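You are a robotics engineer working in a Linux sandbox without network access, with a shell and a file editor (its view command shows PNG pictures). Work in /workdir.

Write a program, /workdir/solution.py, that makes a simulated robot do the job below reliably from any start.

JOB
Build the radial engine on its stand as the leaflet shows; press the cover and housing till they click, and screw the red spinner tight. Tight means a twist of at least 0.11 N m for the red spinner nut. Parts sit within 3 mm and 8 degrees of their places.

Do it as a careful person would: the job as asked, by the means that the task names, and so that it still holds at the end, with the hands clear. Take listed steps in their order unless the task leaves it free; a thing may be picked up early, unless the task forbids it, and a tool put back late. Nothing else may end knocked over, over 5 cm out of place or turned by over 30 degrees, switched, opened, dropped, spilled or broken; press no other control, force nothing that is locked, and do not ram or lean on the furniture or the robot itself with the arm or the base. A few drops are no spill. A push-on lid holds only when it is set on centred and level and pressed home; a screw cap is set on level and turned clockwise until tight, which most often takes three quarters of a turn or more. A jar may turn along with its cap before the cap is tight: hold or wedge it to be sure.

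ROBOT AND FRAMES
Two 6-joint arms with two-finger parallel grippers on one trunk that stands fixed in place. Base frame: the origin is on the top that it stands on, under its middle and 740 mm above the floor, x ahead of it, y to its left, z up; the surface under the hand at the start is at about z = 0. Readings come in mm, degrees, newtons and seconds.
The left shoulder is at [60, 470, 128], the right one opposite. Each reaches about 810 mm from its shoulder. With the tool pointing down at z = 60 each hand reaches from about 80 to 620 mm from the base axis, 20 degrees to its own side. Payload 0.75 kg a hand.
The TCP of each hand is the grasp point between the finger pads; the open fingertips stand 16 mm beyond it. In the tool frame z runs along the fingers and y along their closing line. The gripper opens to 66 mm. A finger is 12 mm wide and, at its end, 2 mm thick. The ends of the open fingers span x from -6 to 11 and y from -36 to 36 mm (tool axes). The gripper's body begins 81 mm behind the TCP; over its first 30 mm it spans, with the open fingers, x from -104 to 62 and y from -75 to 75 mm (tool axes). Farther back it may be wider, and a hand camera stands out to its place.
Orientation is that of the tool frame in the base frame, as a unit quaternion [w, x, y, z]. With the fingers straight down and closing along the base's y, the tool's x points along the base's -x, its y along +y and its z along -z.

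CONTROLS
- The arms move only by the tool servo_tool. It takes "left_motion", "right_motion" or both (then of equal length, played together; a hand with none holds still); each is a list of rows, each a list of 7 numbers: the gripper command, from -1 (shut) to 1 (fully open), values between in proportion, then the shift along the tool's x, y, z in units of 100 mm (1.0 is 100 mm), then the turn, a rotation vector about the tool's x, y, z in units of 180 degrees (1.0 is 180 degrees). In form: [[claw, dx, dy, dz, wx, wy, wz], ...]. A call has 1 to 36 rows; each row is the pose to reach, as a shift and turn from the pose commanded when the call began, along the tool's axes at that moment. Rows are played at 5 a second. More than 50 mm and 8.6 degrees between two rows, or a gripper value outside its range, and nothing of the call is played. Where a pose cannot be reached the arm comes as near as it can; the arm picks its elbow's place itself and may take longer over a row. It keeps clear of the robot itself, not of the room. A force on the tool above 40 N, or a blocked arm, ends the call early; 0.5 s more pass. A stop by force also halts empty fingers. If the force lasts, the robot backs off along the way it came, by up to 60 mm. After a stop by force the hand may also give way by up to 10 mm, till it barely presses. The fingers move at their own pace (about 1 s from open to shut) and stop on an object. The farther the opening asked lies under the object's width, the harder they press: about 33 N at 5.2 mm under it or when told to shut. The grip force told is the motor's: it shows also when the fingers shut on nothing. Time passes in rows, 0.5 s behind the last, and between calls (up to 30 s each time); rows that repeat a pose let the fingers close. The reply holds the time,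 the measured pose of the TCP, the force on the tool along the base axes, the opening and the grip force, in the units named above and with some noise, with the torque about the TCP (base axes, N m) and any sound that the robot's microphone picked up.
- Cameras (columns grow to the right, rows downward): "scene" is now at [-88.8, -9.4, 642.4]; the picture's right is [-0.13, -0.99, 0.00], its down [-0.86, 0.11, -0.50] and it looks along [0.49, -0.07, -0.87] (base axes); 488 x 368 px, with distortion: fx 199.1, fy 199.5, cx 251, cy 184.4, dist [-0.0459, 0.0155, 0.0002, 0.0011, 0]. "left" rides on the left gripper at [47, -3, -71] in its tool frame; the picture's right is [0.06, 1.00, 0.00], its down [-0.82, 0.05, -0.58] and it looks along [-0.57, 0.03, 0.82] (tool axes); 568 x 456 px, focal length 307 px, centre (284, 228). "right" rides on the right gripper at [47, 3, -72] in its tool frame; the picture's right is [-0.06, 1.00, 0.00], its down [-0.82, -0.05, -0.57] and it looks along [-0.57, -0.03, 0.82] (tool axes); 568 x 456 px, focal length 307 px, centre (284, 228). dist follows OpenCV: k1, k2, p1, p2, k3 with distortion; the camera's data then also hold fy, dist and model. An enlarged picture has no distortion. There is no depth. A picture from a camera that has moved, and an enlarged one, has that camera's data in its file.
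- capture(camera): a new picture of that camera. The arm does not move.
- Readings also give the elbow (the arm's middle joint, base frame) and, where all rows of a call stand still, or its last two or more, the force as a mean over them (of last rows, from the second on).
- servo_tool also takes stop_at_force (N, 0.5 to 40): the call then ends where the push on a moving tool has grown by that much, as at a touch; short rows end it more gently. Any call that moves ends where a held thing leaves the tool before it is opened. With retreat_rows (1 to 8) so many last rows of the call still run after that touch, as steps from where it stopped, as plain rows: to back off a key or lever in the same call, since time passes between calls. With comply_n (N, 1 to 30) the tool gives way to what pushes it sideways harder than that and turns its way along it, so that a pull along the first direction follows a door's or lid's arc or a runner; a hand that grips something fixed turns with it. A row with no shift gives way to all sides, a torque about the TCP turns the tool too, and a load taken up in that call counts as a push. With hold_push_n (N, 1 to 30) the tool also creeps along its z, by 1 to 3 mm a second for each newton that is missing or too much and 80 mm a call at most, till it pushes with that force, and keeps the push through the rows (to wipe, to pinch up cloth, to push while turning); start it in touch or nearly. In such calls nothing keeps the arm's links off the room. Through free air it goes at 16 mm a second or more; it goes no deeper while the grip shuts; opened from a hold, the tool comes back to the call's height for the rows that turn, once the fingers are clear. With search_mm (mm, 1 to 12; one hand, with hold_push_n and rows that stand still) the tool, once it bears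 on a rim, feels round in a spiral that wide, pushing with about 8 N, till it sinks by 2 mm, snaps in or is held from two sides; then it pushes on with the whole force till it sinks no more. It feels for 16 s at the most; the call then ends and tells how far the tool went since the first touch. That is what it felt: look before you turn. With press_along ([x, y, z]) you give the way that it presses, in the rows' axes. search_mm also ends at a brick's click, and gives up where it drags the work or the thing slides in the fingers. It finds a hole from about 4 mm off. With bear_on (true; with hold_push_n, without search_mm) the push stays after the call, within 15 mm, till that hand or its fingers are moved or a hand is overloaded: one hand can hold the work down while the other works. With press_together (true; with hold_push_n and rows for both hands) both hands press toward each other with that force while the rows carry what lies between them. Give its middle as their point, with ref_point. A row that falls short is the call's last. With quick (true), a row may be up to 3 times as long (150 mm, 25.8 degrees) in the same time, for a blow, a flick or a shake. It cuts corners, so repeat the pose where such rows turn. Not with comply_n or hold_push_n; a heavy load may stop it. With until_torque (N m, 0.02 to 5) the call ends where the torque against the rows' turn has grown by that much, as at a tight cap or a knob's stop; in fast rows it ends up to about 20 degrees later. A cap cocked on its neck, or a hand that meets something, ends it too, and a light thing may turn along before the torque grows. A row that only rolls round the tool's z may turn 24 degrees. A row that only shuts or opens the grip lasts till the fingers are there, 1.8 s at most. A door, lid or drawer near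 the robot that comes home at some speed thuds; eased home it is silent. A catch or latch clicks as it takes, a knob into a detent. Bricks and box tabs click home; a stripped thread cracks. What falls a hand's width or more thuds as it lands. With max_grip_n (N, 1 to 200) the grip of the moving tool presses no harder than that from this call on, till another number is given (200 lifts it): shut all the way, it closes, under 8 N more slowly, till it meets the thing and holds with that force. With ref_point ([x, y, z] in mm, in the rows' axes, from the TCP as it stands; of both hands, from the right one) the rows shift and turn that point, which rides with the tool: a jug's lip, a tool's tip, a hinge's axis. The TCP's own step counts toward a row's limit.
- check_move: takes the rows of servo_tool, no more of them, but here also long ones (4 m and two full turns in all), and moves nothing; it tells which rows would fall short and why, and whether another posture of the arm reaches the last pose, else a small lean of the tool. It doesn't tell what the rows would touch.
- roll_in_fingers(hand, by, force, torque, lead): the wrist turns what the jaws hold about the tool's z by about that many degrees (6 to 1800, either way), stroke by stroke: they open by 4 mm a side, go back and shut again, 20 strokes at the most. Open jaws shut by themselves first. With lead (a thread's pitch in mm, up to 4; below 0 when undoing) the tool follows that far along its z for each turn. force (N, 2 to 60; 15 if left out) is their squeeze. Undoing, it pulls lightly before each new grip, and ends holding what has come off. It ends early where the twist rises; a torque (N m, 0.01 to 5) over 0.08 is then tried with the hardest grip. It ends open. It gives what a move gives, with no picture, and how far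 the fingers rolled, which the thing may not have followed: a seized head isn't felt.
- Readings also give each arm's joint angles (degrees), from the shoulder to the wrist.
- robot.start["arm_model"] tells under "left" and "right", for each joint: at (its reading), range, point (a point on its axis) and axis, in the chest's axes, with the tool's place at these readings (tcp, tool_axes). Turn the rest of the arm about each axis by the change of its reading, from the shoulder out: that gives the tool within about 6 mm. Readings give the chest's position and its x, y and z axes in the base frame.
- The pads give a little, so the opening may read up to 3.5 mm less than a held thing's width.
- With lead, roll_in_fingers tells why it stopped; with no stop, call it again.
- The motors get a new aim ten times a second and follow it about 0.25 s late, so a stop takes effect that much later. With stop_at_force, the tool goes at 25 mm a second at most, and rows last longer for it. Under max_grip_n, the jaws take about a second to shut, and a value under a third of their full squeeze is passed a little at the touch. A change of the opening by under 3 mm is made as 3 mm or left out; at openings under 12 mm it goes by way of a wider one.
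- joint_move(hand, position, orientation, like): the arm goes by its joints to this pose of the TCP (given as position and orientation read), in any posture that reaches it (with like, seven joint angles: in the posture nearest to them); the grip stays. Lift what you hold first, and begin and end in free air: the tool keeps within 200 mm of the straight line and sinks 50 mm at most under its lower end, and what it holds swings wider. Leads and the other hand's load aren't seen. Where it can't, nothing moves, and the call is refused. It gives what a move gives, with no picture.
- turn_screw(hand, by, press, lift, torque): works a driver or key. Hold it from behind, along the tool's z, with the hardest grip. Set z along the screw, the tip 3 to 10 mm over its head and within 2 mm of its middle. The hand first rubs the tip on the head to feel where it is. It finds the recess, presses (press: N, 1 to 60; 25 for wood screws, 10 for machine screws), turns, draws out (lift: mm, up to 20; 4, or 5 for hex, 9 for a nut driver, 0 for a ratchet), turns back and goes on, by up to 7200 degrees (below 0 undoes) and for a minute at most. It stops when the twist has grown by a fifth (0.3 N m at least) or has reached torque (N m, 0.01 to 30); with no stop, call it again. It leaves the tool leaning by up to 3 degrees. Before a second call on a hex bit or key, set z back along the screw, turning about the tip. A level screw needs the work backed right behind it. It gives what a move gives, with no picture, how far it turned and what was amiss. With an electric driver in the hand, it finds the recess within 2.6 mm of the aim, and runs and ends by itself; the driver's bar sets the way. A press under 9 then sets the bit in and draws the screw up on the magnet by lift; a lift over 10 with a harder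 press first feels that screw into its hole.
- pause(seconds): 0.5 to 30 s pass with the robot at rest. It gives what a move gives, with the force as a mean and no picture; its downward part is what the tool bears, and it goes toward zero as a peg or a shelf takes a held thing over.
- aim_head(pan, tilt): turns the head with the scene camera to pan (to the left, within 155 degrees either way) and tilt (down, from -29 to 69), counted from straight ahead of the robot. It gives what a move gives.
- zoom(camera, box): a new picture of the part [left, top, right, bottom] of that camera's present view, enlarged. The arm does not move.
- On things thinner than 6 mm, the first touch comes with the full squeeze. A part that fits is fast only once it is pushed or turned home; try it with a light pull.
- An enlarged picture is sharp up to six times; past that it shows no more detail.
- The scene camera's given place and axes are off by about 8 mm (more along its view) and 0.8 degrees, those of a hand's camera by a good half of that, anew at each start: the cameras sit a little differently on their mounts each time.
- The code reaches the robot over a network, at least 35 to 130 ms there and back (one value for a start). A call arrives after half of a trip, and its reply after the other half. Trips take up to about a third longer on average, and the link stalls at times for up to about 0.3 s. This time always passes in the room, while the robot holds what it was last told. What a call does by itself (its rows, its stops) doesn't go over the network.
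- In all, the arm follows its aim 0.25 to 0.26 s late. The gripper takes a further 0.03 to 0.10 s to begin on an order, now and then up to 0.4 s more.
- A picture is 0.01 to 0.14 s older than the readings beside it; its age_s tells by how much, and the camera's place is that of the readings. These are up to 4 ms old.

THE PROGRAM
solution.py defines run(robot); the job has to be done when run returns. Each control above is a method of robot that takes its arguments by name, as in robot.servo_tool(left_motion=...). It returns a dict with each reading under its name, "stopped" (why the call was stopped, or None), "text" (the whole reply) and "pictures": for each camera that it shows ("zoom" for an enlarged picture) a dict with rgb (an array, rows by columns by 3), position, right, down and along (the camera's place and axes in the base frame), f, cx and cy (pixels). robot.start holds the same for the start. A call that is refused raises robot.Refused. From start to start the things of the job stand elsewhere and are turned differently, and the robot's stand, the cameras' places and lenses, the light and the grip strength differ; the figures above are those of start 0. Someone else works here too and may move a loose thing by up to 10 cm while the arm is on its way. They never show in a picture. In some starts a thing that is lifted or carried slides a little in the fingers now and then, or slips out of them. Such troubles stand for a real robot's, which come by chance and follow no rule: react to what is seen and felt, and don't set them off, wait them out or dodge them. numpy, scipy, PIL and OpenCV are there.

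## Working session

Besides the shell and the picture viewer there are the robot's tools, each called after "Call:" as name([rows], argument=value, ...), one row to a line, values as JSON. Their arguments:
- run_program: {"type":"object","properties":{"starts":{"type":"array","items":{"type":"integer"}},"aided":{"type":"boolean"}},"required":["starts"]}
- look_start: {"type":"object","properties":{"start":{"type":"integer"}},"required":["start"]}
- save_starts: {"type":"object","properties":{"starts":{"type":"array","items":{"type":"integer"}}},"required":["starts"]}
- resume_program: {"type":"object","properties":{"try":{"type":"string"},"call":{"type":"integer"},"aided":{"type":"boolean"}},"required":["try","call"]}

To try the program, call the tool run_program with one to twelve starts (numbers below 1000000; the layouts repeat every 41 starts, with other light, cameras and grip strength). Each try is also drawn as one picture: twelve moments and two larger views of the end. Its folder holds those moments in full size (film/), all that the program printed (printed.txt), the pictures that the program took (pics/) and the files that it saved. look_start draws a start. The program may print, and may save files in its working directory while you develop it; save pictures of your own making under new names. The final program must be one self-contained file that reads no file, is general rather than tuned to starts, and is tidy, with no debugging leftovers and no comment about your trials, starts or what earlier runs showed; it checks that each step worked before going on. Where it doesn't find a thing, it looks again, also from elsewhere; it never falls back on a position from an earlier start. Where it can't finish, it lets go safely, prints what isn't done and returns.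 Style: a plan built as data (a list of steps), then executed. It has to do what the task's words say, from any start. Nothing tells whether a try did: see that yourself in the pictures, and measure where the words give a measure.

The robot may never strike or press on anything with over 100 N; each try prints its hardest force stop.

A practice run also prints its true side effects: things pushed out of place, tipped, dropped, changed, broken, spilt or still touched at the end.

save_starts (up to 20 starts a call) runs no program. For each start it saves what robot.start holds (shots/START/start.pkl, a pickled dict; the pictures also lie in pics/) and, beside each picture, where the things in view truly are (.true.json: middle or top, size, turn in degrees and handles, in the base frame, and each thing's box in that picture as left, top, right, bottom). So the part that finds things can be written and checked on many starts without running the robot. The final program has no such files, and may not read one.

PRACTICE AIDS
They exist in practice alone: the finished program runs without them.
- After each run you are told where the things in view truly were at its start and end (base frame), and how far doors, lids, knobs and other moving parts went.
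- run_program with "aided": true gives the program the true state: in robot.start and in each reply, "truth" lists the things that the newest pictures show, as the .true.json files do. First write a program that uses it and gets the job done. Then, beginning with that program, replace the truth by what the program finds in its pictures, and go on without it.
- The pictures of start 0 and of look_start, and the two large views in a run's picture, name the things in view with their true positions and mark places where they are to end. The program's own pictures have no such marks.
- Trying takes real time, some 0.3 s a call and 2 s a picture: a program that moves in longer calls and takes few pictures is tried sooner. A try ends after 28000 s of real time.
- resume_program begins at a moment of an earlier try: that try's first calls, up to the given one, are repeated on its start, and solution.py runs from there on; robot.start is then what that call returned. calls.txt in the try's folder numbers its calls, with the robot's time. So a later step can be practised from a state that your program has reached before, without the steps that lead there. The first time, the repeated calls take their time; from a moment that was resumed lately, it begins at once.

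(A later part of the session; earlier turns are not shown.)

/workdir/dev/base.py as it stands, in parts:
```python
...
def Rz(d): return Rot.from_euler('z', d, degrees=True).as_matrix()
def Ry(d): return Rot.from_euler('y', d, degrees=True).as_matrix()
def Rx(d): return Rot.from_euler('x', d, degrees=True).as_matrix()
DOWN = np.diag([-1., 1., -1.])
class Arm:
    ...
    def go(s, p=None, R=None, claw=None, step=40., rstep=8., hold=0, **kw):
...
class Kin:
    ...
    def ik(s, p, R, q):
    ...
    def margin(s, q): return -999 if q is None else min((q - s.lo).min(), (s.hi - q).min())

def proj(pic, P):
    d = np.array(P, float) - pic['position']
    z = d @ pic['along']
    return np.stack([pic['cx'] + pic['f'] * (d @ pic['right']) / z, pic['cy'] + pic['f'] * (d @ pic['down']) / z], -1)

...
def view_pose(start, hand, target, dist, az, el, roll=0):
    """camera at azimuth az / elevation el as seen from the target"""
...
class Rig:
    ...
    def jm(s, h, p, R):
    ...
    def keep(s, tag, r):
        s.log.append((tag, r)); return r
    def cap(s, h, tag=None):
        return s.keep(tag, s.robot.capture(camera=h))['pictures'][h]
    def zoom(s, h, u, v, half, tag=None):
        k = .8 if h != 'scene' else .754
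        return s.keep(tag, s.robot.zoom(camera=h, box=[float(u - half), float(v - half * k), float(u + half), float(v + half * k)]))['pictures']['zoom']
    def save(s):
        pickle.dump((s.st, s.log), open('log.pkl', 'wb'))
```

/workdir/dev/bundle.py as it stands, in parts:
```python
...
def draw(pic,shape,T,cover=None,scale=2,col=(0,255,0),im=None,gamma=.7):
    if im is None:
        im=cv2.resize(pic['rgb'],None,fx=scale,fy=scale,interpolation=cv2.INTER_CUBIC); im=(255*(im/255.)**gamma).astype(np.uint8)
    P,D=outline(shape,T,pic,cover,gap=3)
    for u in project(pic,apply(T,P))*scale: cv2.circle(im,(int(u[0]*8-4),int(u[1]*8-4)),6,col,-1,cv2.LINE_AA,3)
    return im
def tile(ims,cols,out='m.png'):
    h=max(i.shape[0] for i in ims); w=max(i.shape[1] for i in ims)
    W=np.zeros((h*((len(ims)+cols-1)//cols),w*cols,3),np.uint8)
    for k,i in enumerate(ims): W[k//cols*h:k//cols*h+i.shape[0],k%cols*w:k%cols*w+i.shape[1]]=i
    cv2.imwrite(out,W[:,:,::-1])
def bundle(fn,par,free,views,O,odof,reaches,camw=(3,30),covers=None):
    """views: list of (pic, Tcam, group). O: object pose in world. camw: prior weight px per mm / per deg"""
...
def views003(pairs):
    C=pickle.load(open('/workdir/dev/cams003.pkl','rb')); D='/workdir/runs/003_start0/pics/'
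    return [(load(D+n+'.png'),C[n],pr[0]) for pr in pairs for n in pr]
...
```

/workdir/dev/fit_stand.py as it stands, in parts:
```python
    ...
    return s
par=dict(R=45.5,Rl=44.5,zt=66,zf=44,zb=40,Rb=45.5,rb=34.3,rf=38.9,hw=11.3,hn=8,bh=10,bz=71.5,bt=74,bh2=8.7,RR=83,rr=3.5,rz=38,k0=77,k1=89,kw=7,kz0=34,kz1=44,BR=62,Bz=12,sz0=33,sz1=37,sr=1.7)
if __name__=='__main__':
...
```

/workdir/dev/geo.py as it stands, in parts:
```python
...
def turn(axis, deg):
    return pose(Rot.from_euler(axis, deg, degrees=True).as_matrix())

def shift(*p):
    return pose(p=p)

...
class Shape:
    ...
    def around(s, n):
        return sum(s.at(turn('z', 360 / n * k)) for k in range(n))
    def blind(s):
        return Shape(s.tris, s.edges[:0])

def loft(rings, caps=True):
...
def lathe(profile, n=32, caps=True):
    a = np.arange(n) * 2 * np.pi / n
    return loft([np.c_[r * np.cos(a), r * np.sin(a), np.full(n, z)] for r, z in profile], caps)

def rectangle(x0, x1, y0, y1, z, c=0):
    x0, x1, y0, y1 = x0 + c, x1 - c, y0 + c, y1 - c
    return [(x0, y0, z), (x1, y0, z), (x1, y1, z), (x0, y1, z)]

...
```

View /workdir/m.png

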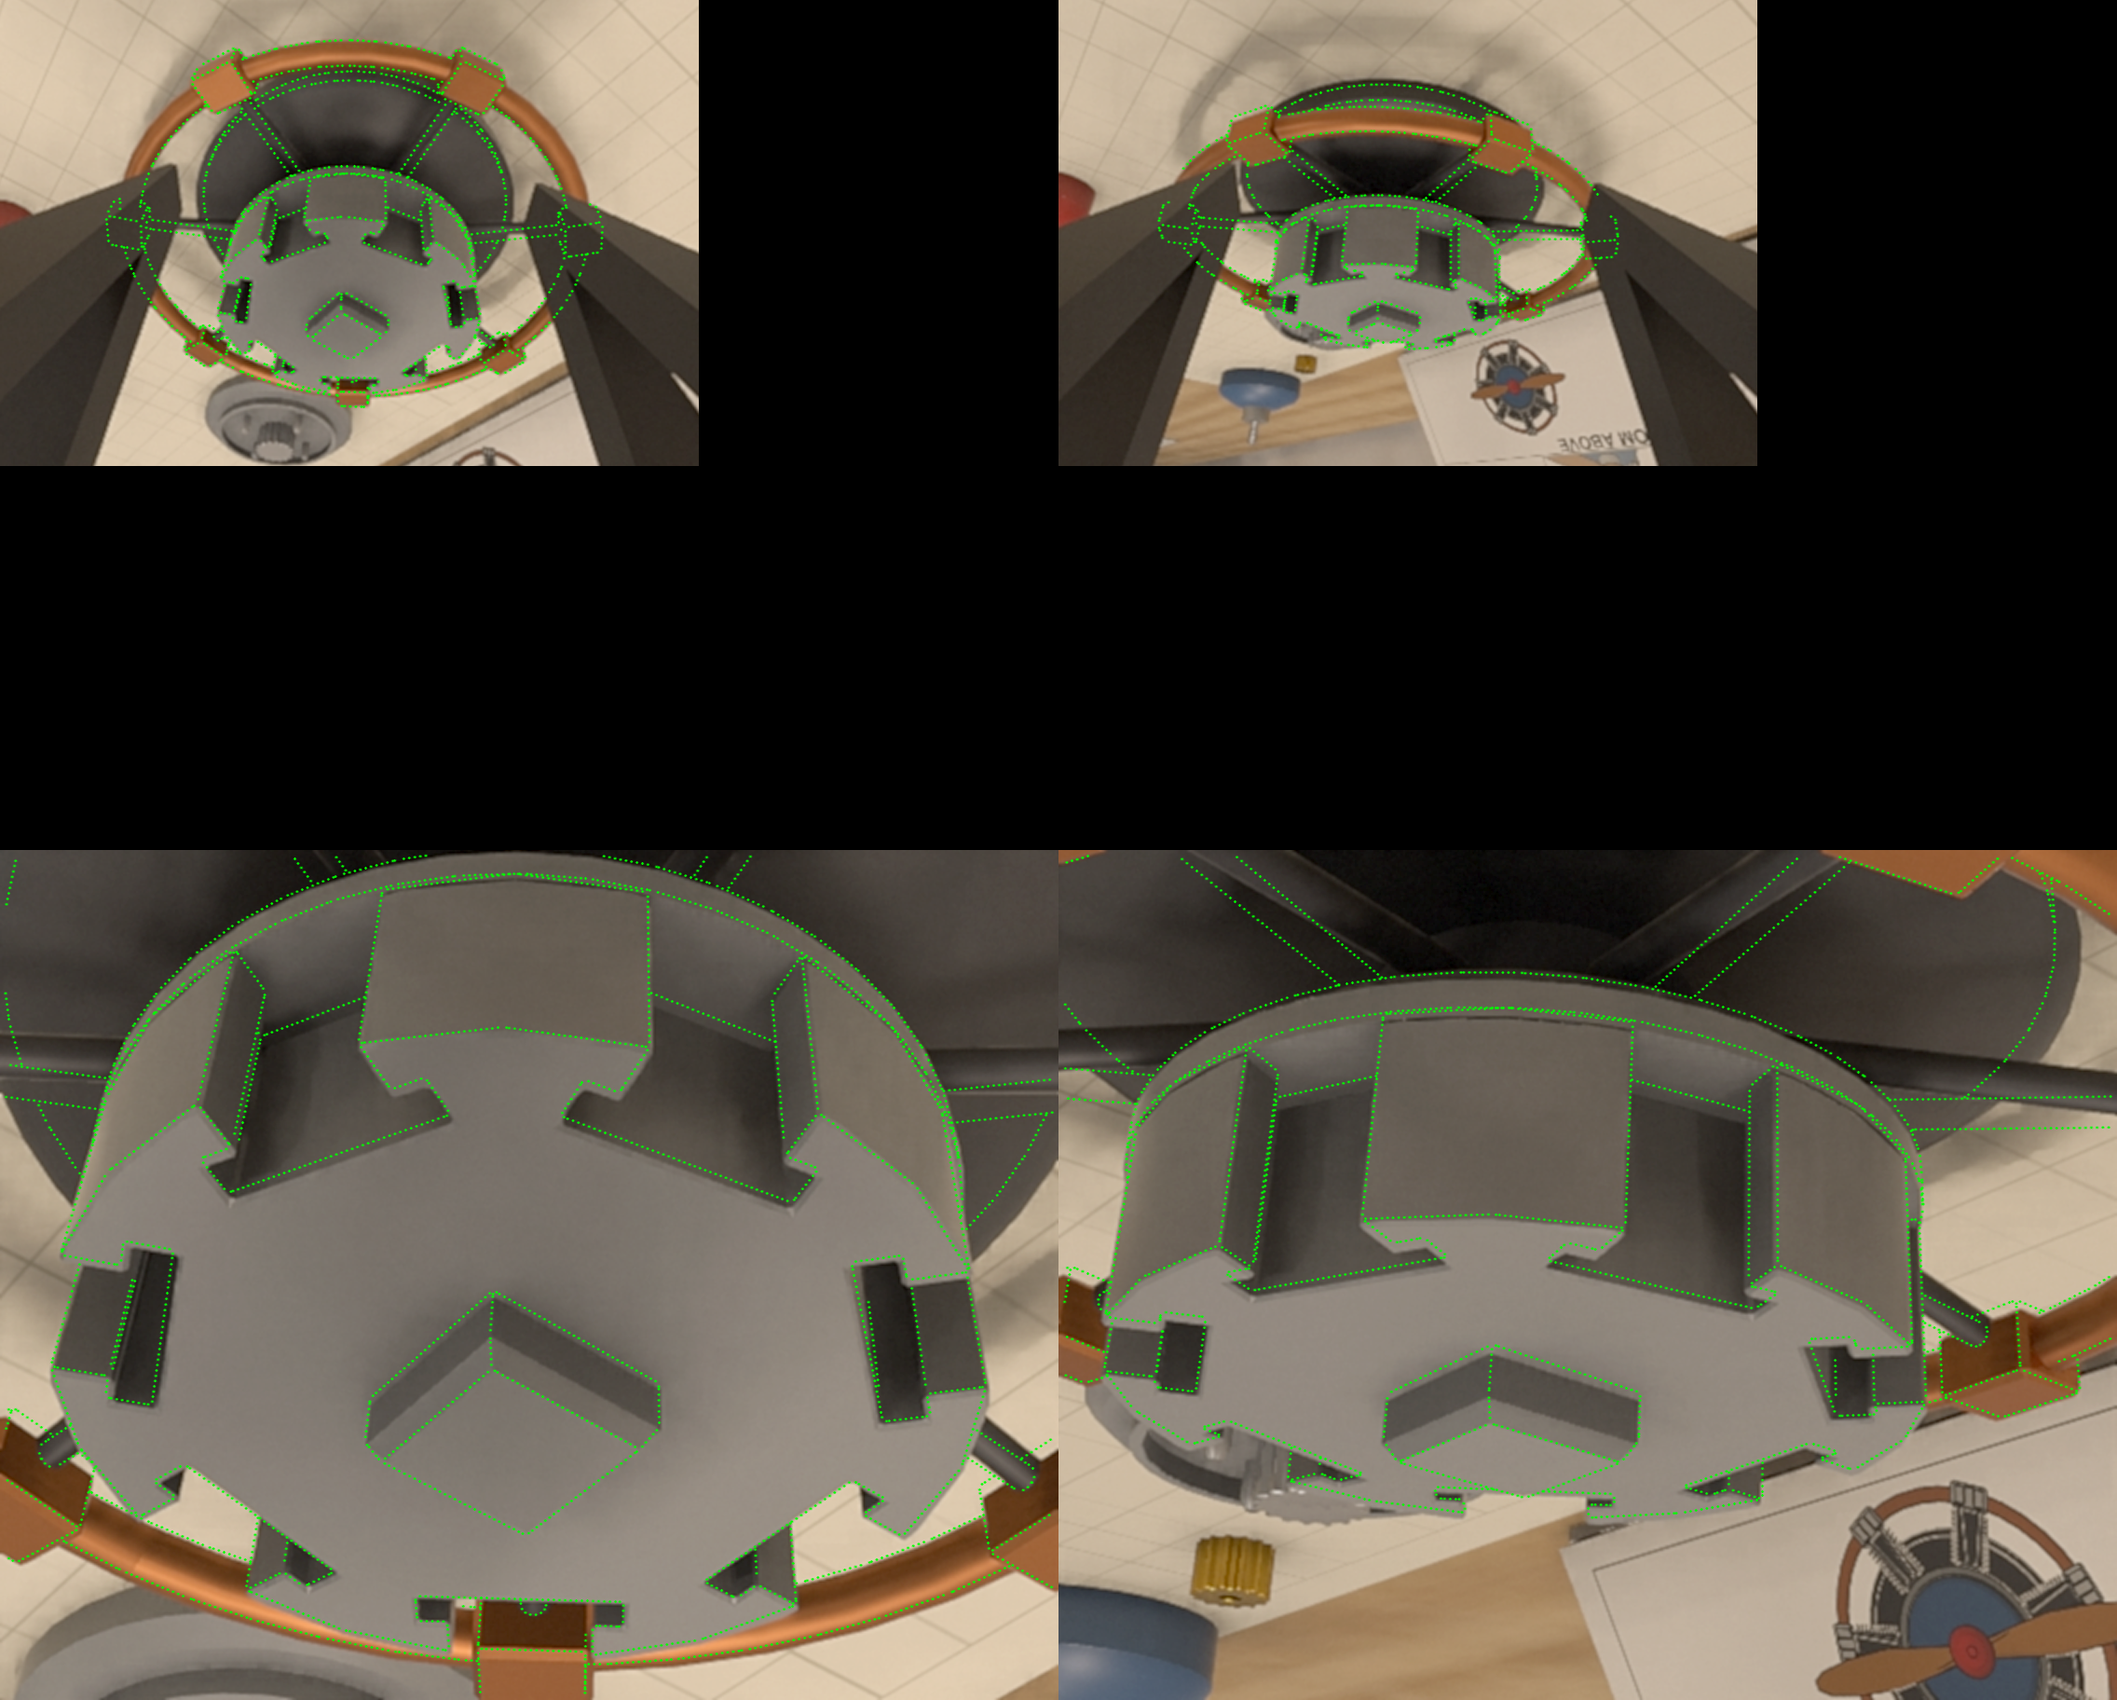

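```bash
cd /workdir; sed -i 's/BR=62,Bz=12,sz0=33,sz1=37/BR=64,Bz=11,sz0=23,sz1=37/' dev/fit_stand.py; time python3 dev/fit_stand.py 1
cat > dev/fit_cyl.py <<'E'
from bundle import *
XA=turn('y',90)
def cyl(x0,xf,fw,fz,nw,nz0,nz1,xn,rfin,f0,fp,ft,zc,h0,h1,hw,hz,hc,r0,r1,ry0,ry1,rz,rc,px0,py0,pz0,py1,pz1,pr):
    s=box(x0,xf,-fw,fw,0,fz)+box(xf,xn,-nw,nw,nz0,nz1)
    s+=sum(lathe([(rfin,f0+fp*k),(rfin,f0+fp*k+ft)],24) for k in range(10)).at(shift(0,0,zc)@XA)
    s+=lathe([(7.5,xn),(7.5,h0)],16).at(shift(0,0,zc)@XA).blind()
    def oc(x0,x1,y0,y1,z,c,d=0):
        x0,x1,y0,y1=x0+d,x1-d,y0+d,y1-d
        return [(x0+c,y0,z),(x1-c,y0,z),(x1,y0+c,z),(x1,y1-c,z),(x1-c,y1,z),(x0+c,y1,z),(x0,y1-c,z),(x0,y0+c,z)]
    s+=loft([oc(h0,h1,-hw,hw,0,.05,hc),oc(h0,h1,-hw,hw,hc,hc),oc(h0,h1,-hw,hw,hz-hc,hc),oc(h0,h1,-hw,hw,hz,.05,hc)])
    for sg in (1,-1):
        y0,y1=sorted((sg*ry0,sg*ry1))
        s+=loft([oc(r0,r1,y0,y1,hz,rc),oc(r0,r1,y0,y1,rz-rc,rc),oc(r0,r1,y0,y1,rz,.05,rc)])
        s+=rod((px0,sg*py0,pz0),(r0,sg*py1,pz1),pr)
    return s
par=dict(x0=-28,xf=-24,fw=11,fz=22,nw=7.5,nz0=1,nz1=18,xn=-15,rfin=10.7,f0=-15.5,fp=3,ft=1.4,zc=11,h0=14,h1=28,hw=11,hz=22,hc=1.5,r0=16,r1=26.5,ry0=2.5,ry1=9.5,rz=25,rc=1,px0=-14,py0=3,pz0=21,py1=6,pz1=23,pr=1)
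if __name__=='__main__':
    V=views003([('033_left','034_zoom'),('036_left','037_zoom'),('039_left','040_zoom'),('043_left','044_zoom'),('046_left','047_zoom')])[1::2]
    O=shift(320,209,5)@turn('z',93)
    if len(sys.argv)>1:
        par,Ts=bundle(cyl,par,[k for k in par if k!='x0'],V,O,[0,1,5],[8,6,4,3,2,2],camw=(10,100))
        pickle.dump((par,Ts),open('dev/cyl.pkl','wb'))
    else: Ts=[inv(v[1])@O for v in V]
    ims=[draw(v[0],cyl(**par),T,gamma=.5,scale=1.5) for v,T in zip(V,Ts)]
    tile([ims[0][150:600],ims[1][200:650],ims[3][100:650],ims[4][50:]],2,'m2.png')
E
python3 dev/fit_cyl.py
```

```text
rms 0.452 13208
R=45.73(0.03), Rl=44.65(0.02), zt=66.60(0.07), zf=44.99(0.07), zb=40.93(0.08), Rb=45.61(0.02), rb=33.77(0.02), rf=38.27(0.02), hw=11.20(0.02), hn=7.95(0.01), bh=9.94(0.02), bz=72.22(0.10), bt=73.97(0.07), bh2=8.54(0.02), RR=82.89(0.05), rr=3.31(0.02), rz=38.16(0.08), k0=76.94(0.05), k1=89.01(0.06), kw=7.92(0.03), kz0=36.08(0.10), kz1=43.92(0.08), BR=64.94(0.03), Bz=13.88(0.10), sz0=22.97(0.10), sz1=36.37(0.09), sr=2.33(0.01)
obj [3.7031e+02 1.5170e+01 0.0000e+00 0.0000e+00 0.0000e+00 1.0000e-02]
016_left [ 0.    0.24  0.05 -0.    0.   -0.01]
019_left [ 0.02 -0.01 -0.03  0.   -0.01 -0.01]
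023_left [-0.2   0.04 -0.   -0.01 -0.    0.  ]
026_left [ 0.1  -0.11 -0.02 -0.   -0.    0.01]
real	0m13.125s
user	0m24.415s
sys	0m0.180s
```

View /workdir/m2.png

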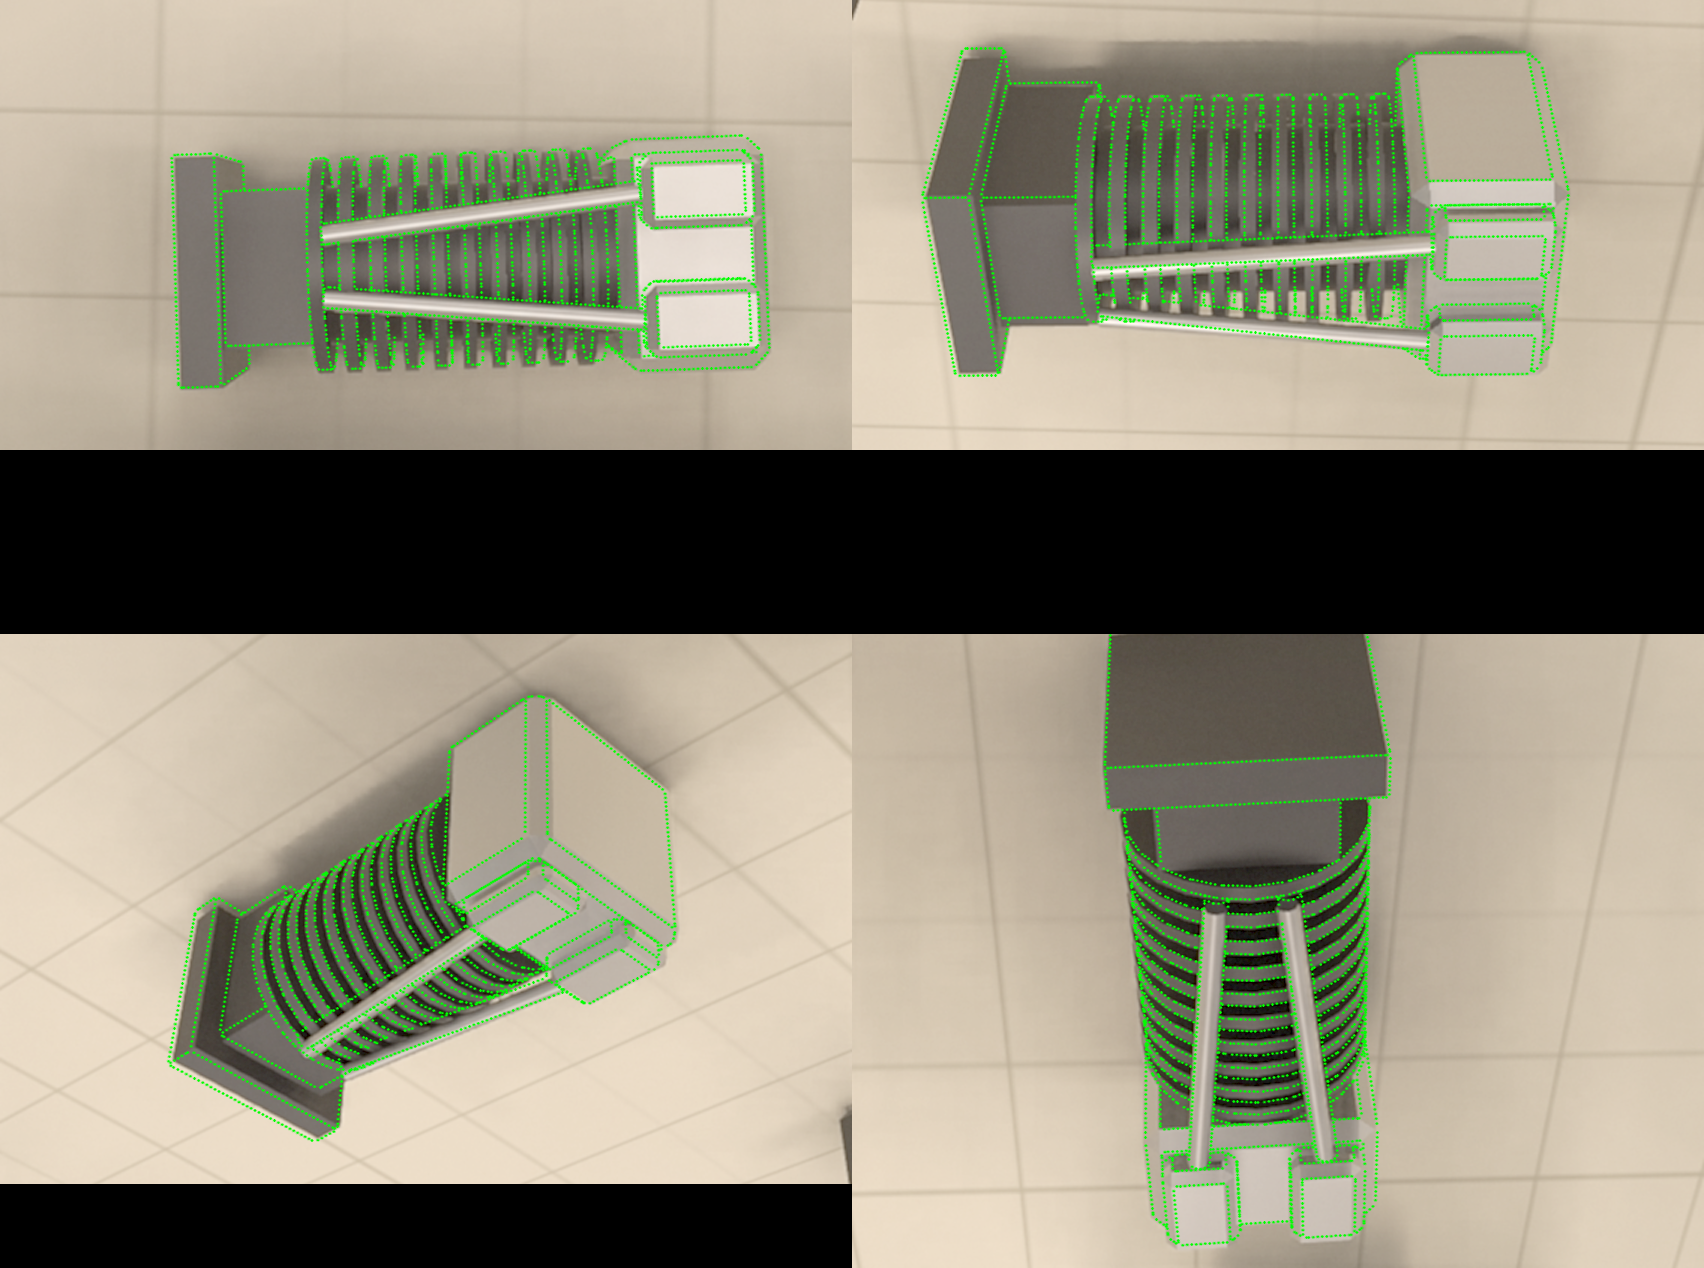

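```bash
cd /workdir; python3 - <<'E'
s=open('dev/fit_cyl.py').read()
s=s.replace("def cyl(x0,","def cyl(tw,ti,to,tz,x0,").replace("s=box(x0,xf,-fw,fw,0,fz)+","s=loft([rectangle(x0+ti,xf-to,-fw+tw,fw-tw,0),rectangle(x0,xf,-fw,fw,tz),rectangle(x0,xf,-fw,fw,fz)])+").replace("par=dict(x0","par=dict(tw=.3,ti=.2,to=.2,tz=3,x0").replace("nz0=1,nz1=18","nz0=3,nz1=19").replace("if k!='x0'","if k not in('x0','tz')")
open('dev/fit_cyl.py','w').write(s)
E
python3 dev/fit_cyl.py 1
cat > dev/fit_rest.py <<'E'
from bundle import *
def cover(R,z1,R2,z2,ro,ri,zr,zp,sr,st,sw,sn,sz,sph,pR,pr,pz,pr2,pz2):
    s=lathe([(R,0),(R,z1),(R2,z2),(ro,z2),(ro,zr),(ri,zr),(ri,zp)],48)
    s+=cog(16,sr,st,sw,sn,zp,sz).at(turn('z',sph))
    s+=lathe([(pr,zp),(pr,pz),(pr2,pz2)],14).at(shift(pR,0,0)).around(4)
    return s
def gear(sr,st,sw,sn,h,b):
    return cog(14,sr,st,sw,sn,0,h)+lathe([(b,h+.02),(b,h-3)],20,False)
def housing(R,z1,r2,z2,r3,z3,rb,zb,rs,zs,rs2,zs2):
    return lathe([(R,0),(R,z1),(r2,z2),(r3,z3),(rb,z3+1),(rb,zb),(rs,zb),(rs,zs),(rs2,zs2)],48)
def nut(R,z1,r2,z2,r3,z3,r4,z4):
    return lathe([(R,0),(R,z1),(r2,z2),(r3,z3),(r4,z4)],32)
CP=dict(R=45,z1=7,R2=42,z2=10,ro=36,ri=33.5,zr=15,zp=10,sr=9.3,st=11,sw=.3,sn=.12,sz=25,sph=0,pR=20.5,pr=2.5,pz=17,pr2=1.3,pz2=20)
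GP=dict(sr=7.8,st=9.3,sw=.27,sn=.12,h=13,b=2.8)
HP=dict(R=39.5,z1=20,r2=33,z2=29,r3=20,z3=34,rb=13,zb=45,rs=4,zs=61.5,rs2=3,zs2=63)
NP=dict(R=14,z1=10,r2=12.5,z2=18,r3=8,z3=27,r4=3,z4=31)
if __name__=='__main__':
    ims=[]
    V=views003([('051_right','052_zoom')])[1:]
    ims+=[draw(v[0],cover(**CP),inv(v[1])@shift(434,-141,5)@turn('z',-2),scale=1.2) for v in V]
    V=views003([('054_right','055_zoom'),('057_right','058_zoom')])
    ims+=[draw(v[0],housing(**HP),inv(v[1])@shift(482,-351,5),scale=1.2) for v in V[3:]]
    ims+=[draw(v[0],housing(**HP),inv(v[1])@shift(482,-351,5),scale=3.6)[500:1040,680:1360] for v in V[2:3]]
    V=views003([('061_right','062_zoom'),('064_right','065_zoom')])[1::2]
    ims+=[draw(v[0],gear(**GP),inv(v[1])@shift(331,-182,5)@turn('z',-91),scale=1.2) for v in V]
    V=views003([('067_right','068_zoom'),('071_right','072_zoom')])[1::2]
    ims+=[draw(v[0],nut(**NP),inv(v[1])@shift(256,-90,5),scale=1.2) for v in V[1:]]
    tile(ims,3)
E
python3 dev/fit_rest.py
```

```text
rms 0.329 9958
tw=-0.24(0.08), ti=-0.06(0.04), to=0.20(0.06), xf=-23.96(0.01), fw=10.97(0.01), fz=21.62(0.03), nw=7.54(0.01), nz0=1.62(0.07), nz1=19.08(0.03), xn=-15.71(0.03), rfin=10.89(0.01), f0=-15.67(0.01), fp=2.90(0.00), ft=1.43(0.01), zc=11.07(0.03), h0=13.90(0.02), h1=28.02(0.02), hw=11.02(0.01), hz=22.10(0.03), hc=1.63(0.01), r0=15.93(0.02), r1=27.03(0.02), ry0=2.56(0.01), ry1=9.42(0.01), rz=25.08(0.03), rc=1.01(0.01), px0=-14.16(0.05), py0=3.11(0.02), pz0=21.32(0.05), py1=5.98(0.01), pz1=23.34(0.04), pr=0.90(0.01)
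obj [320.21 209.23   5.     0.     0.    92.89]
033_left [-0.05  0.04  0.01  0.    0.   -0.  ]
036_left [-0.02 -0.1   0.04  0.   -0.    0.  ]
039_left [ 0.02  0.01  0.01  0.   -0.    0.  ]
043_left [ 0.09 -0.1  -0.04  0.    0.   -0.  ]
046_left [-0.01 -0.05 -0.01  0.    0.   -0.  ]
```

View /workdir/m.png

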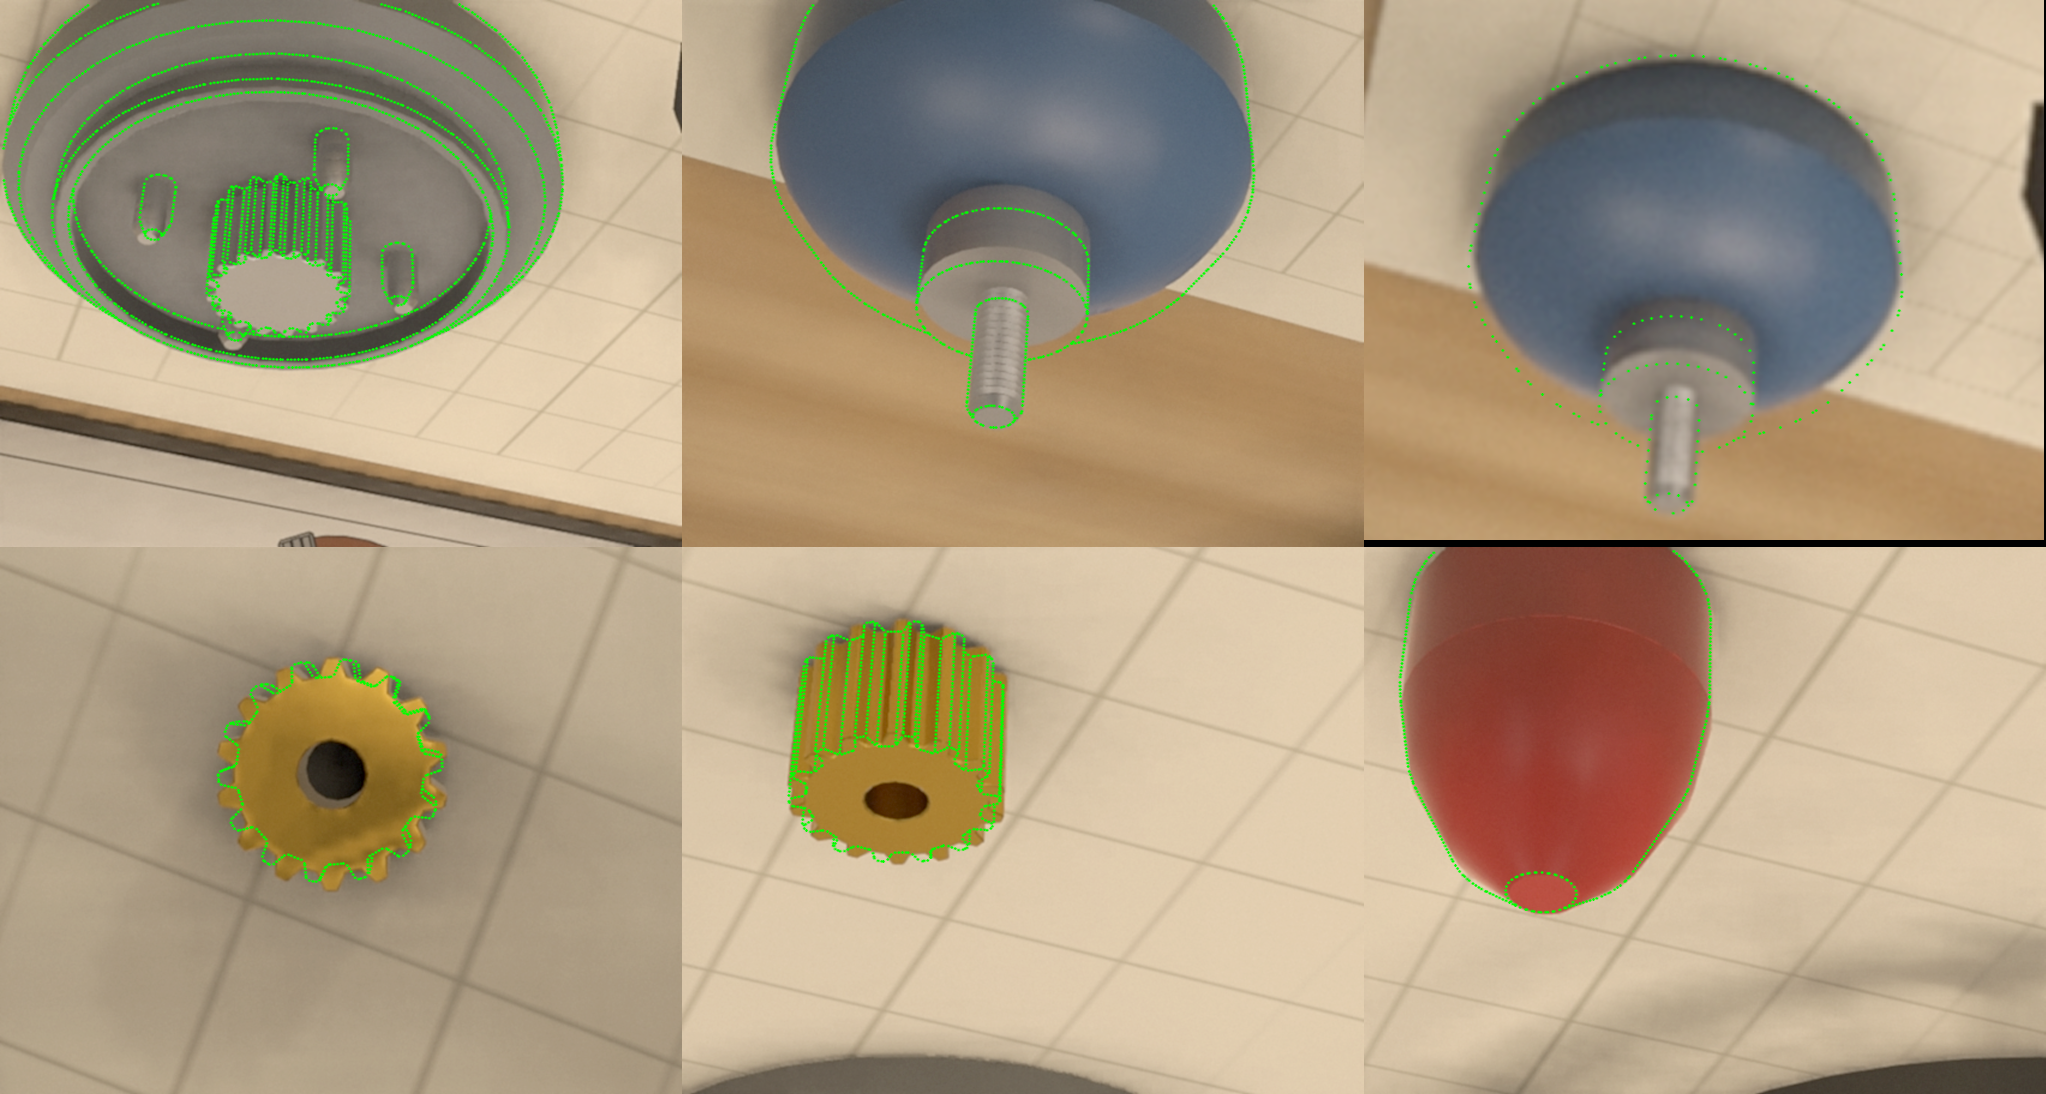

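```bash
cd /workdir; cat > dev/e4.py <<'E'
def run(robot):
    g = Rig(robot); A = g.A; st = g.st
    A['left'].go([300, 330, 250], DOWN); A['right'].go([300, -330, 250], DOWN)
    g.jm('left', [260, 600, 280], Rz(30) @ DOWN); g.jm('right', [260, -600, 280], Rz(-30) @ DOWN)
    T = {t['name']: t for t in robot.capture(camera='scene')['truth']}
    h = 'right'
    for name, half, d in (('crankcase cover', 100, 170), ('blue gear housing', 100, 180), ('planet gear', 50, 140), ('red spinner nut', 60, 140), ('wooden propeller', 140, 200)):
        P = T[name]['centre']; print(T[name])
        for az, el in [(230, 75), (230, 50), (160, 45), (290, 45), (230, 28)]:
            p, R = view_pose(st, h, P, d + (50 if el < 30 else 0), az, el)
            if g.jm(h, p, R):
                robot.pause(seconds=1.5)
                pic = g.cap(h, (name, P, T[name]['yaw'], 'full'))
                u, v = proj(pic, P)
                g.zoom(h, u - 10, v - 8, half, (name, P, T[name]['yaw'], 'zoom'))
        A[h].go(A[h].cp + [0, 0, 60])
    g.save()
E
cat dev/base.py dev/e4.py > solution.py
```

```text
(no output)
```

Call:
run_program(starts=[10], aided=true)

```text
start 10: the program ran to its end; ended at 82 s after 81 calls; force stops 0; side effects: none; picture: runs/005_start10/film.png
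truly, at the start (base frame, mm): finned cylinder middle [465.0, 292.0, 18.0], turned 180.0 degrees; finned cylinder middle [504.0, 421.0, 18.0], turned -43.0 degrees; finned cylinder middle [496.0, 206.0, 18.0], turned 93.0 degrees; finned cylinder middle [428.0, 383.0, 18.0], turned 139.0 degrees; finned cylinder middle [326.0, 243.0, 18.0], turned -115.0 degrees; finned cylinder middle [402.0, 180.0, 18.0], turned 74.0 degrees; finned cylinder middle [199.0, 148.0, 18.0], turned -151.0 degrees; planet gear middle [460.0, -109.0, 12.0], turned 86.0 degrees; planet gear middle [312.0, -402.0, 12.0], turned 112.0 degrees; planet gear middle [452.0, -401.0, 12.0], turned 127.0 degrees; planet gear middle [527.0, -262.0, 9.0], turned -157.0 degrees; wooden propeller middle [227.0, -374.0, 12.0], turned -107.0 degrees; crankcase cover middle [445.0, -190.0, 18.0], turned -90.0 degrees; blue gear housing middle [340.0, -239.0, 37.0], turned 86.0 degrees; red spinner nut middle [225.0, 383.0, 21.0], turned 86.0 degrees; engine stand middle [372.0, 15.0, 40.0], turned -90.0 degrees
truly, at the end (base frame, mm): finned cylinder middle [465.0, 292.0, 18.0], turned 180.0 degrees; finned cylinder middle [504.0, 421.0, 18.0], turned -43.0 degrees; finned cylinder middle [496.0, 206.0, 18.0], turned 93.0 degrees; finned cylinder middle [428.0, 383.0, 18.0], turned 139.0 degrees; finned cylinder middle [326.0, 243.0, 18.0], turned -115.0 degrees; finned cylinder middle [402.0, 180.0, 18.0], turned 74.0 degrees; finned cylinder middle [199.0, 148.0, 18.0], turned -151.0 degrees; planet gear middle [460.0, -109.0, 12.0], turned 86.0 degrees; planet gear middle [312.0, -402.0, 12.0], turned 112.0 degrees; planet gear middle [452.0, -401.0, 12.0], turned 127.0 degrees; planet gear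 middle [527.0, -262.0, 9.0], turned -157.0 degrees; wooden propeller middle [227.0, -374.0, 12.0], turned -107.0 degrees; crankcase cover middle [445.0, -190.0, 18.0], turned -90.0 degrees; blue gear housing middle [340.0, -239.0, 37.0], turned 86.0 degrees; red spinner nut middle [225.0, 383.0, 21.0], turned 86.0 degrees; grass pack middle [241.0, -655.0, 12.0], turned -91.0 degrees
{'name': 'crankcase cover', 'centre': [445.0, -190.0, 18.0], 'size': [90.0, 90.0, 25.0], 'yaw': -90.0, 'tilt': 0, 'foot_top_z': [5.0, 30.0]}
{'name': 'blue gear housing', 'centre': [340.0, -239.0, 37.0], 'size': [79.0, 79.0, 63.0], 'yaw': 86.0, 'tilt': 0, 'foot_top_z': [5.0, 68.0]}
{'name': 'planet gear', 'centre': [527.0, -262.0, 9.0], 'size': [19.0, 18.0, 13.0], 'yaw': -157.0, 'tilt': 21, 'foot_top_z': [-1.0, 20.0]}
{'name': 'red spinner nut', 'centre': [225.0, 383.0, 21.0], 'size': [28.0, 28.0, 31.0], 'yaw': 86.0, 'tilt': 0, 'foot_top_z': [5.0, 36.0]}
no reach right [214.87964785 370.31428966  72.87954584] None
no reach right [201.7633934  354.6829463   61.16267713] None
no reach right [187.28495463 396.29980362  57.8174772 ] None
no reach right [239.0545232  345.55965009  57.8174772 ] None
no reach right [165.42953457 311.38193951  67.99055209] None
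{'name': 'wooden propeller', 'centre': [227.0, -374.0, 12.0], 'size': [228.0, 26.0, 14.0], 'yaw': -107.0, 'tilt': 0, 'foot_top_z': [5.0, 19.0]}
refused it found no way there; nothing moved
refused it found no way there; nothing moved
refused it found no way there; nothing moved
```

```bash
cd /workdir; cat > dev/e5.py <<'E'
def run(robot):
    g = Rig(robot); A = g.A; st = g.st
    A['left'].go([300, 330, 250], DOWN); A['right'].go([300, -330, 250], DOWN)
    g.jm('right', [260, -600, 280], Rz(-30) @ DOWN)
    h = 'left'; a = A[h]
    rng = np.random.default_rng(1)
    a.go([330, 60, 170], Rz(-50) @ DOWN, hold=3)
    def shot(tag):
        g.keep(('move', tag, a.cp.copy(), a.cR.copy()), a.r); g.cap(h, ('pic', tag))
    a.go([335, 55, 120], hold=3); shot('start')
    for ax, name in ((Rz(-55)[:, 0], 'rad'), (Rz(-55)[:, 1], 'tan'), (np.array([0, 0, 1.]), 'z')):
        for d in [1] * 5 + [-1] * 7 + [2]:
            a.go(a.cp + ax * d, hold=3); shot(name)
    for ax, name in ((Rz(-55)[:, 0], 'roll'), (Rz(-55)[:, 1], 'pitch'), (np.array([0, 0, 1.]), 'yaw')):
        for d in [1] * 3 + [-1] * 5 + [2]:
            a.go(R=Rot.from_rotvec(ax * d, degrees=True).as_matrix() @ a.cR, hold=3); shot(name)
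    for k in range(30):
        p = np.array([rng.uniform(240, 400), rng.uniform(90, 330), rng.uniform(90, 170)])
        R = Rz(rng.uniform(-200, 100)) @ Rx(rng.uniform(-15, 15)) @ Ry(rng.uniform(-15, 15)) @ DOWN
        if g.K[h].margin(g.K[h].ik(p, R, g.K[h].q0)) > 10:
            a.go(p, R, hold=3); shot('rand')
    g.save()
E
cat dev/base.py dev/e5.py > solution.py
```

```text
(no output)
```

Call:
run_program(starts=[4,5], aided=true)

```text
start 4: the program ran to its end; ended at 185 s after 190 calls; force stops 0; side effects: none; picture: runs/006_start4/film.png
truly, at the start (base frame, mm): finned cylinder middle [538.0, 364.0, 16.0], turned 163.0 degrees; finned cylinder middle [508.0, 436.0, 17.0], turned 108.0 degrees; finned cylinder middle [413.0, 204.0, 18.0], turned -143.0 degrees; finned cylinder middle [382.0, 363.0, 18.0], turned -166.0 degrees; finned cylinder middle [331.0, 286.0, 18.0], turned -18.0 degrees; finned cylinder middle [341.0, 172.0, 18.0], turned 73.0 degrees; finned cylinder middle [243.0, 363.0, 18.0], turned 142.0 degrees; planet gear middle [344.0, -107.0, 12.0], turned -44.0 degrees; planet gear middle [485.0, -283.0, 12.0], turned -131.0 degrees; planet gear middle [381.0, -337.0, 12.0], turned 159.0 degrees; planet gear middle [343.0, -394.0, 12.0], turned -96.0 degrees; wooden propeller middle [244.0, -371.0, 12.0], turned 84.0 degrees; crankcase cover middle [445.0, -190.0, 18.0], turned -90.0 degrees; blue gear housing middle [499.0, -369.0, 37.0], turned -123.0 degrees; red spinner nut middle [213.0, 264.0, 21.0], turned -16.0 degrees; engine stand middle [372.0, 15.0, 40.0], turned -90.0 degrees
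truly, at the end (base frame, mm): finned cylinder middle [538.0, 364.0, 16.0], turned 163.0 degrees; finned cylinder middle [508.0, 436.0, 17.0], turned 108.0 degrees; finned cylinder middle [413.0, 204.0, 18.0], turned -143.0 degrees; finned cylinder middle [382.0, 363.0, 18.0], turned -166.0 degrees; finned cylinder middle [331.0, 286.0, 18.0], turned -18.0 degrees; finned cylinder middle [341.0, 172.0, 18.0], turned 73.0 degrees; finned cylinder middle [243.0, 363.0, 18.0], turned 142.0 degrees; planet gear middle [344.0, -107.0, 12.0], turned -44.0 degrees; planet gear middle [485.0, -283.0, 12.0], turned -131.0 degrees; planet gear middle [381.0, -337.0, 12.0], turned 159.0 degrees; planet gear middle [343.0, -394.0, 12.0], turned -96.0 degrees; wooden propeller middle [244.0, -371.0, 12.0], turned 84.0 degrees; crankcase cover middle [445.0, -190.0, 18.0], turned -90.0 degrees; blue gear housing middle [499.0, -369.0, 37.0], turned -123.0 degrees; red spinner nut middle [213.0, 264.0, 21.0], turned -16.0 degrees; grass pack middle [241.0, -655.0, 12.0], turned -91.0 degrees

start 5: the program ran to its end; ended at 188 s after 190 calls; force stops 0; side effects: none; picture: runs/006_start5/film.png
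truly, at the start (base frame, mm): finned cylinder middle [456.0, 349.0, 18.0], turned 71.0 degrees; finned cylinder middle [318.0, 259.0, 18.0], turned -85.0 degrees; finned cylinder middle [483.0, 205.0, 18.0], turned 122.0 degrees; finned cylinder middle [376.0, 274.0, 18.0], turned 112.0 degrees; finned cylinder middle [524.0, 356.0, 17.0], turned -129.0 degrees; finned cylinder middle [415.0, 173.0, 18.0], turned -90.0 degrees; finned cylinder middle [303.0, 415.0, 18.0], turned -24.0 degrees; planet gear middle [379.0, 141.0, 12.0], turned 167.0 degrees; planet gear middle [402.0, -404.0, 12.0], turned -151.0 degrees; planet gear middle [326.0, -255.0, 12.0], turned -136.0 degrees; planet gear middle [448.0, -272.0, 12.0], turned 160.0 degrees; wooden propeller middle [242.0, -64.0, 12.0], turned -85.0 degrees; crankcase cover middle [367.0, -157.0, 18.0], turned -47.0 degrees; blue gear housing middle [481.0, -401.0, 37.0], turned 163.0 degrees; red spinner nut middle [132.0, 72.0, 16.0], turned -69.0 degrees; engine stand middle [372.0, 15.0, 40.0], turned -90.0 degrees
truly, at the end (base frame, mm): finned cylinder middle [456.0, 349.0, 18.0], turned 71.0 degrees; finned cylinder middle [318.0, 259.0, 18.0], turned -85.0 degrees; finned cylinder middle [483.0, 205.0, 18.0], turned 122.0 degrees; finned cylinder middle [376.0, 274.0, 18.0], turned 112.0 degrees; finned cylinder middle [524.0, 356.0, 17.0], turned -129.0 degrees; finned cylinder middle [415.0, 173.0, 18.0], turned -90.0 degrees; finned cylinder middle [303.0, 415.0, 18.0], turned -24.0 degrees; planet gear middle [379.0, 141.0, 12.0], turned 167.0 degrees; planet gear middle [402.0, -404.0, 12.0], turned -151.0 degrees; planet gear middle [326.0, -255.0, 12.0], turned -136.0 degrees; planet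 gear middle [448.0, -272.0, 12.0], turned 160.0 degrees; wooden propeller middle [242.0, -64.0, 12.0], turned -85.0 degrees; crankcase cover middle [367.0, -157.0, 18.0], turned -47.0 degrees; blue gear housing middle [481.0, -401.0, 37.0], turned 163.0 degrees; red spinner nut middle [132.0, 72.0, 16.0], turned -69.0 degrees; grass pack middle [241.0, -655.0, 12.0], turned -91.0 degrees
```

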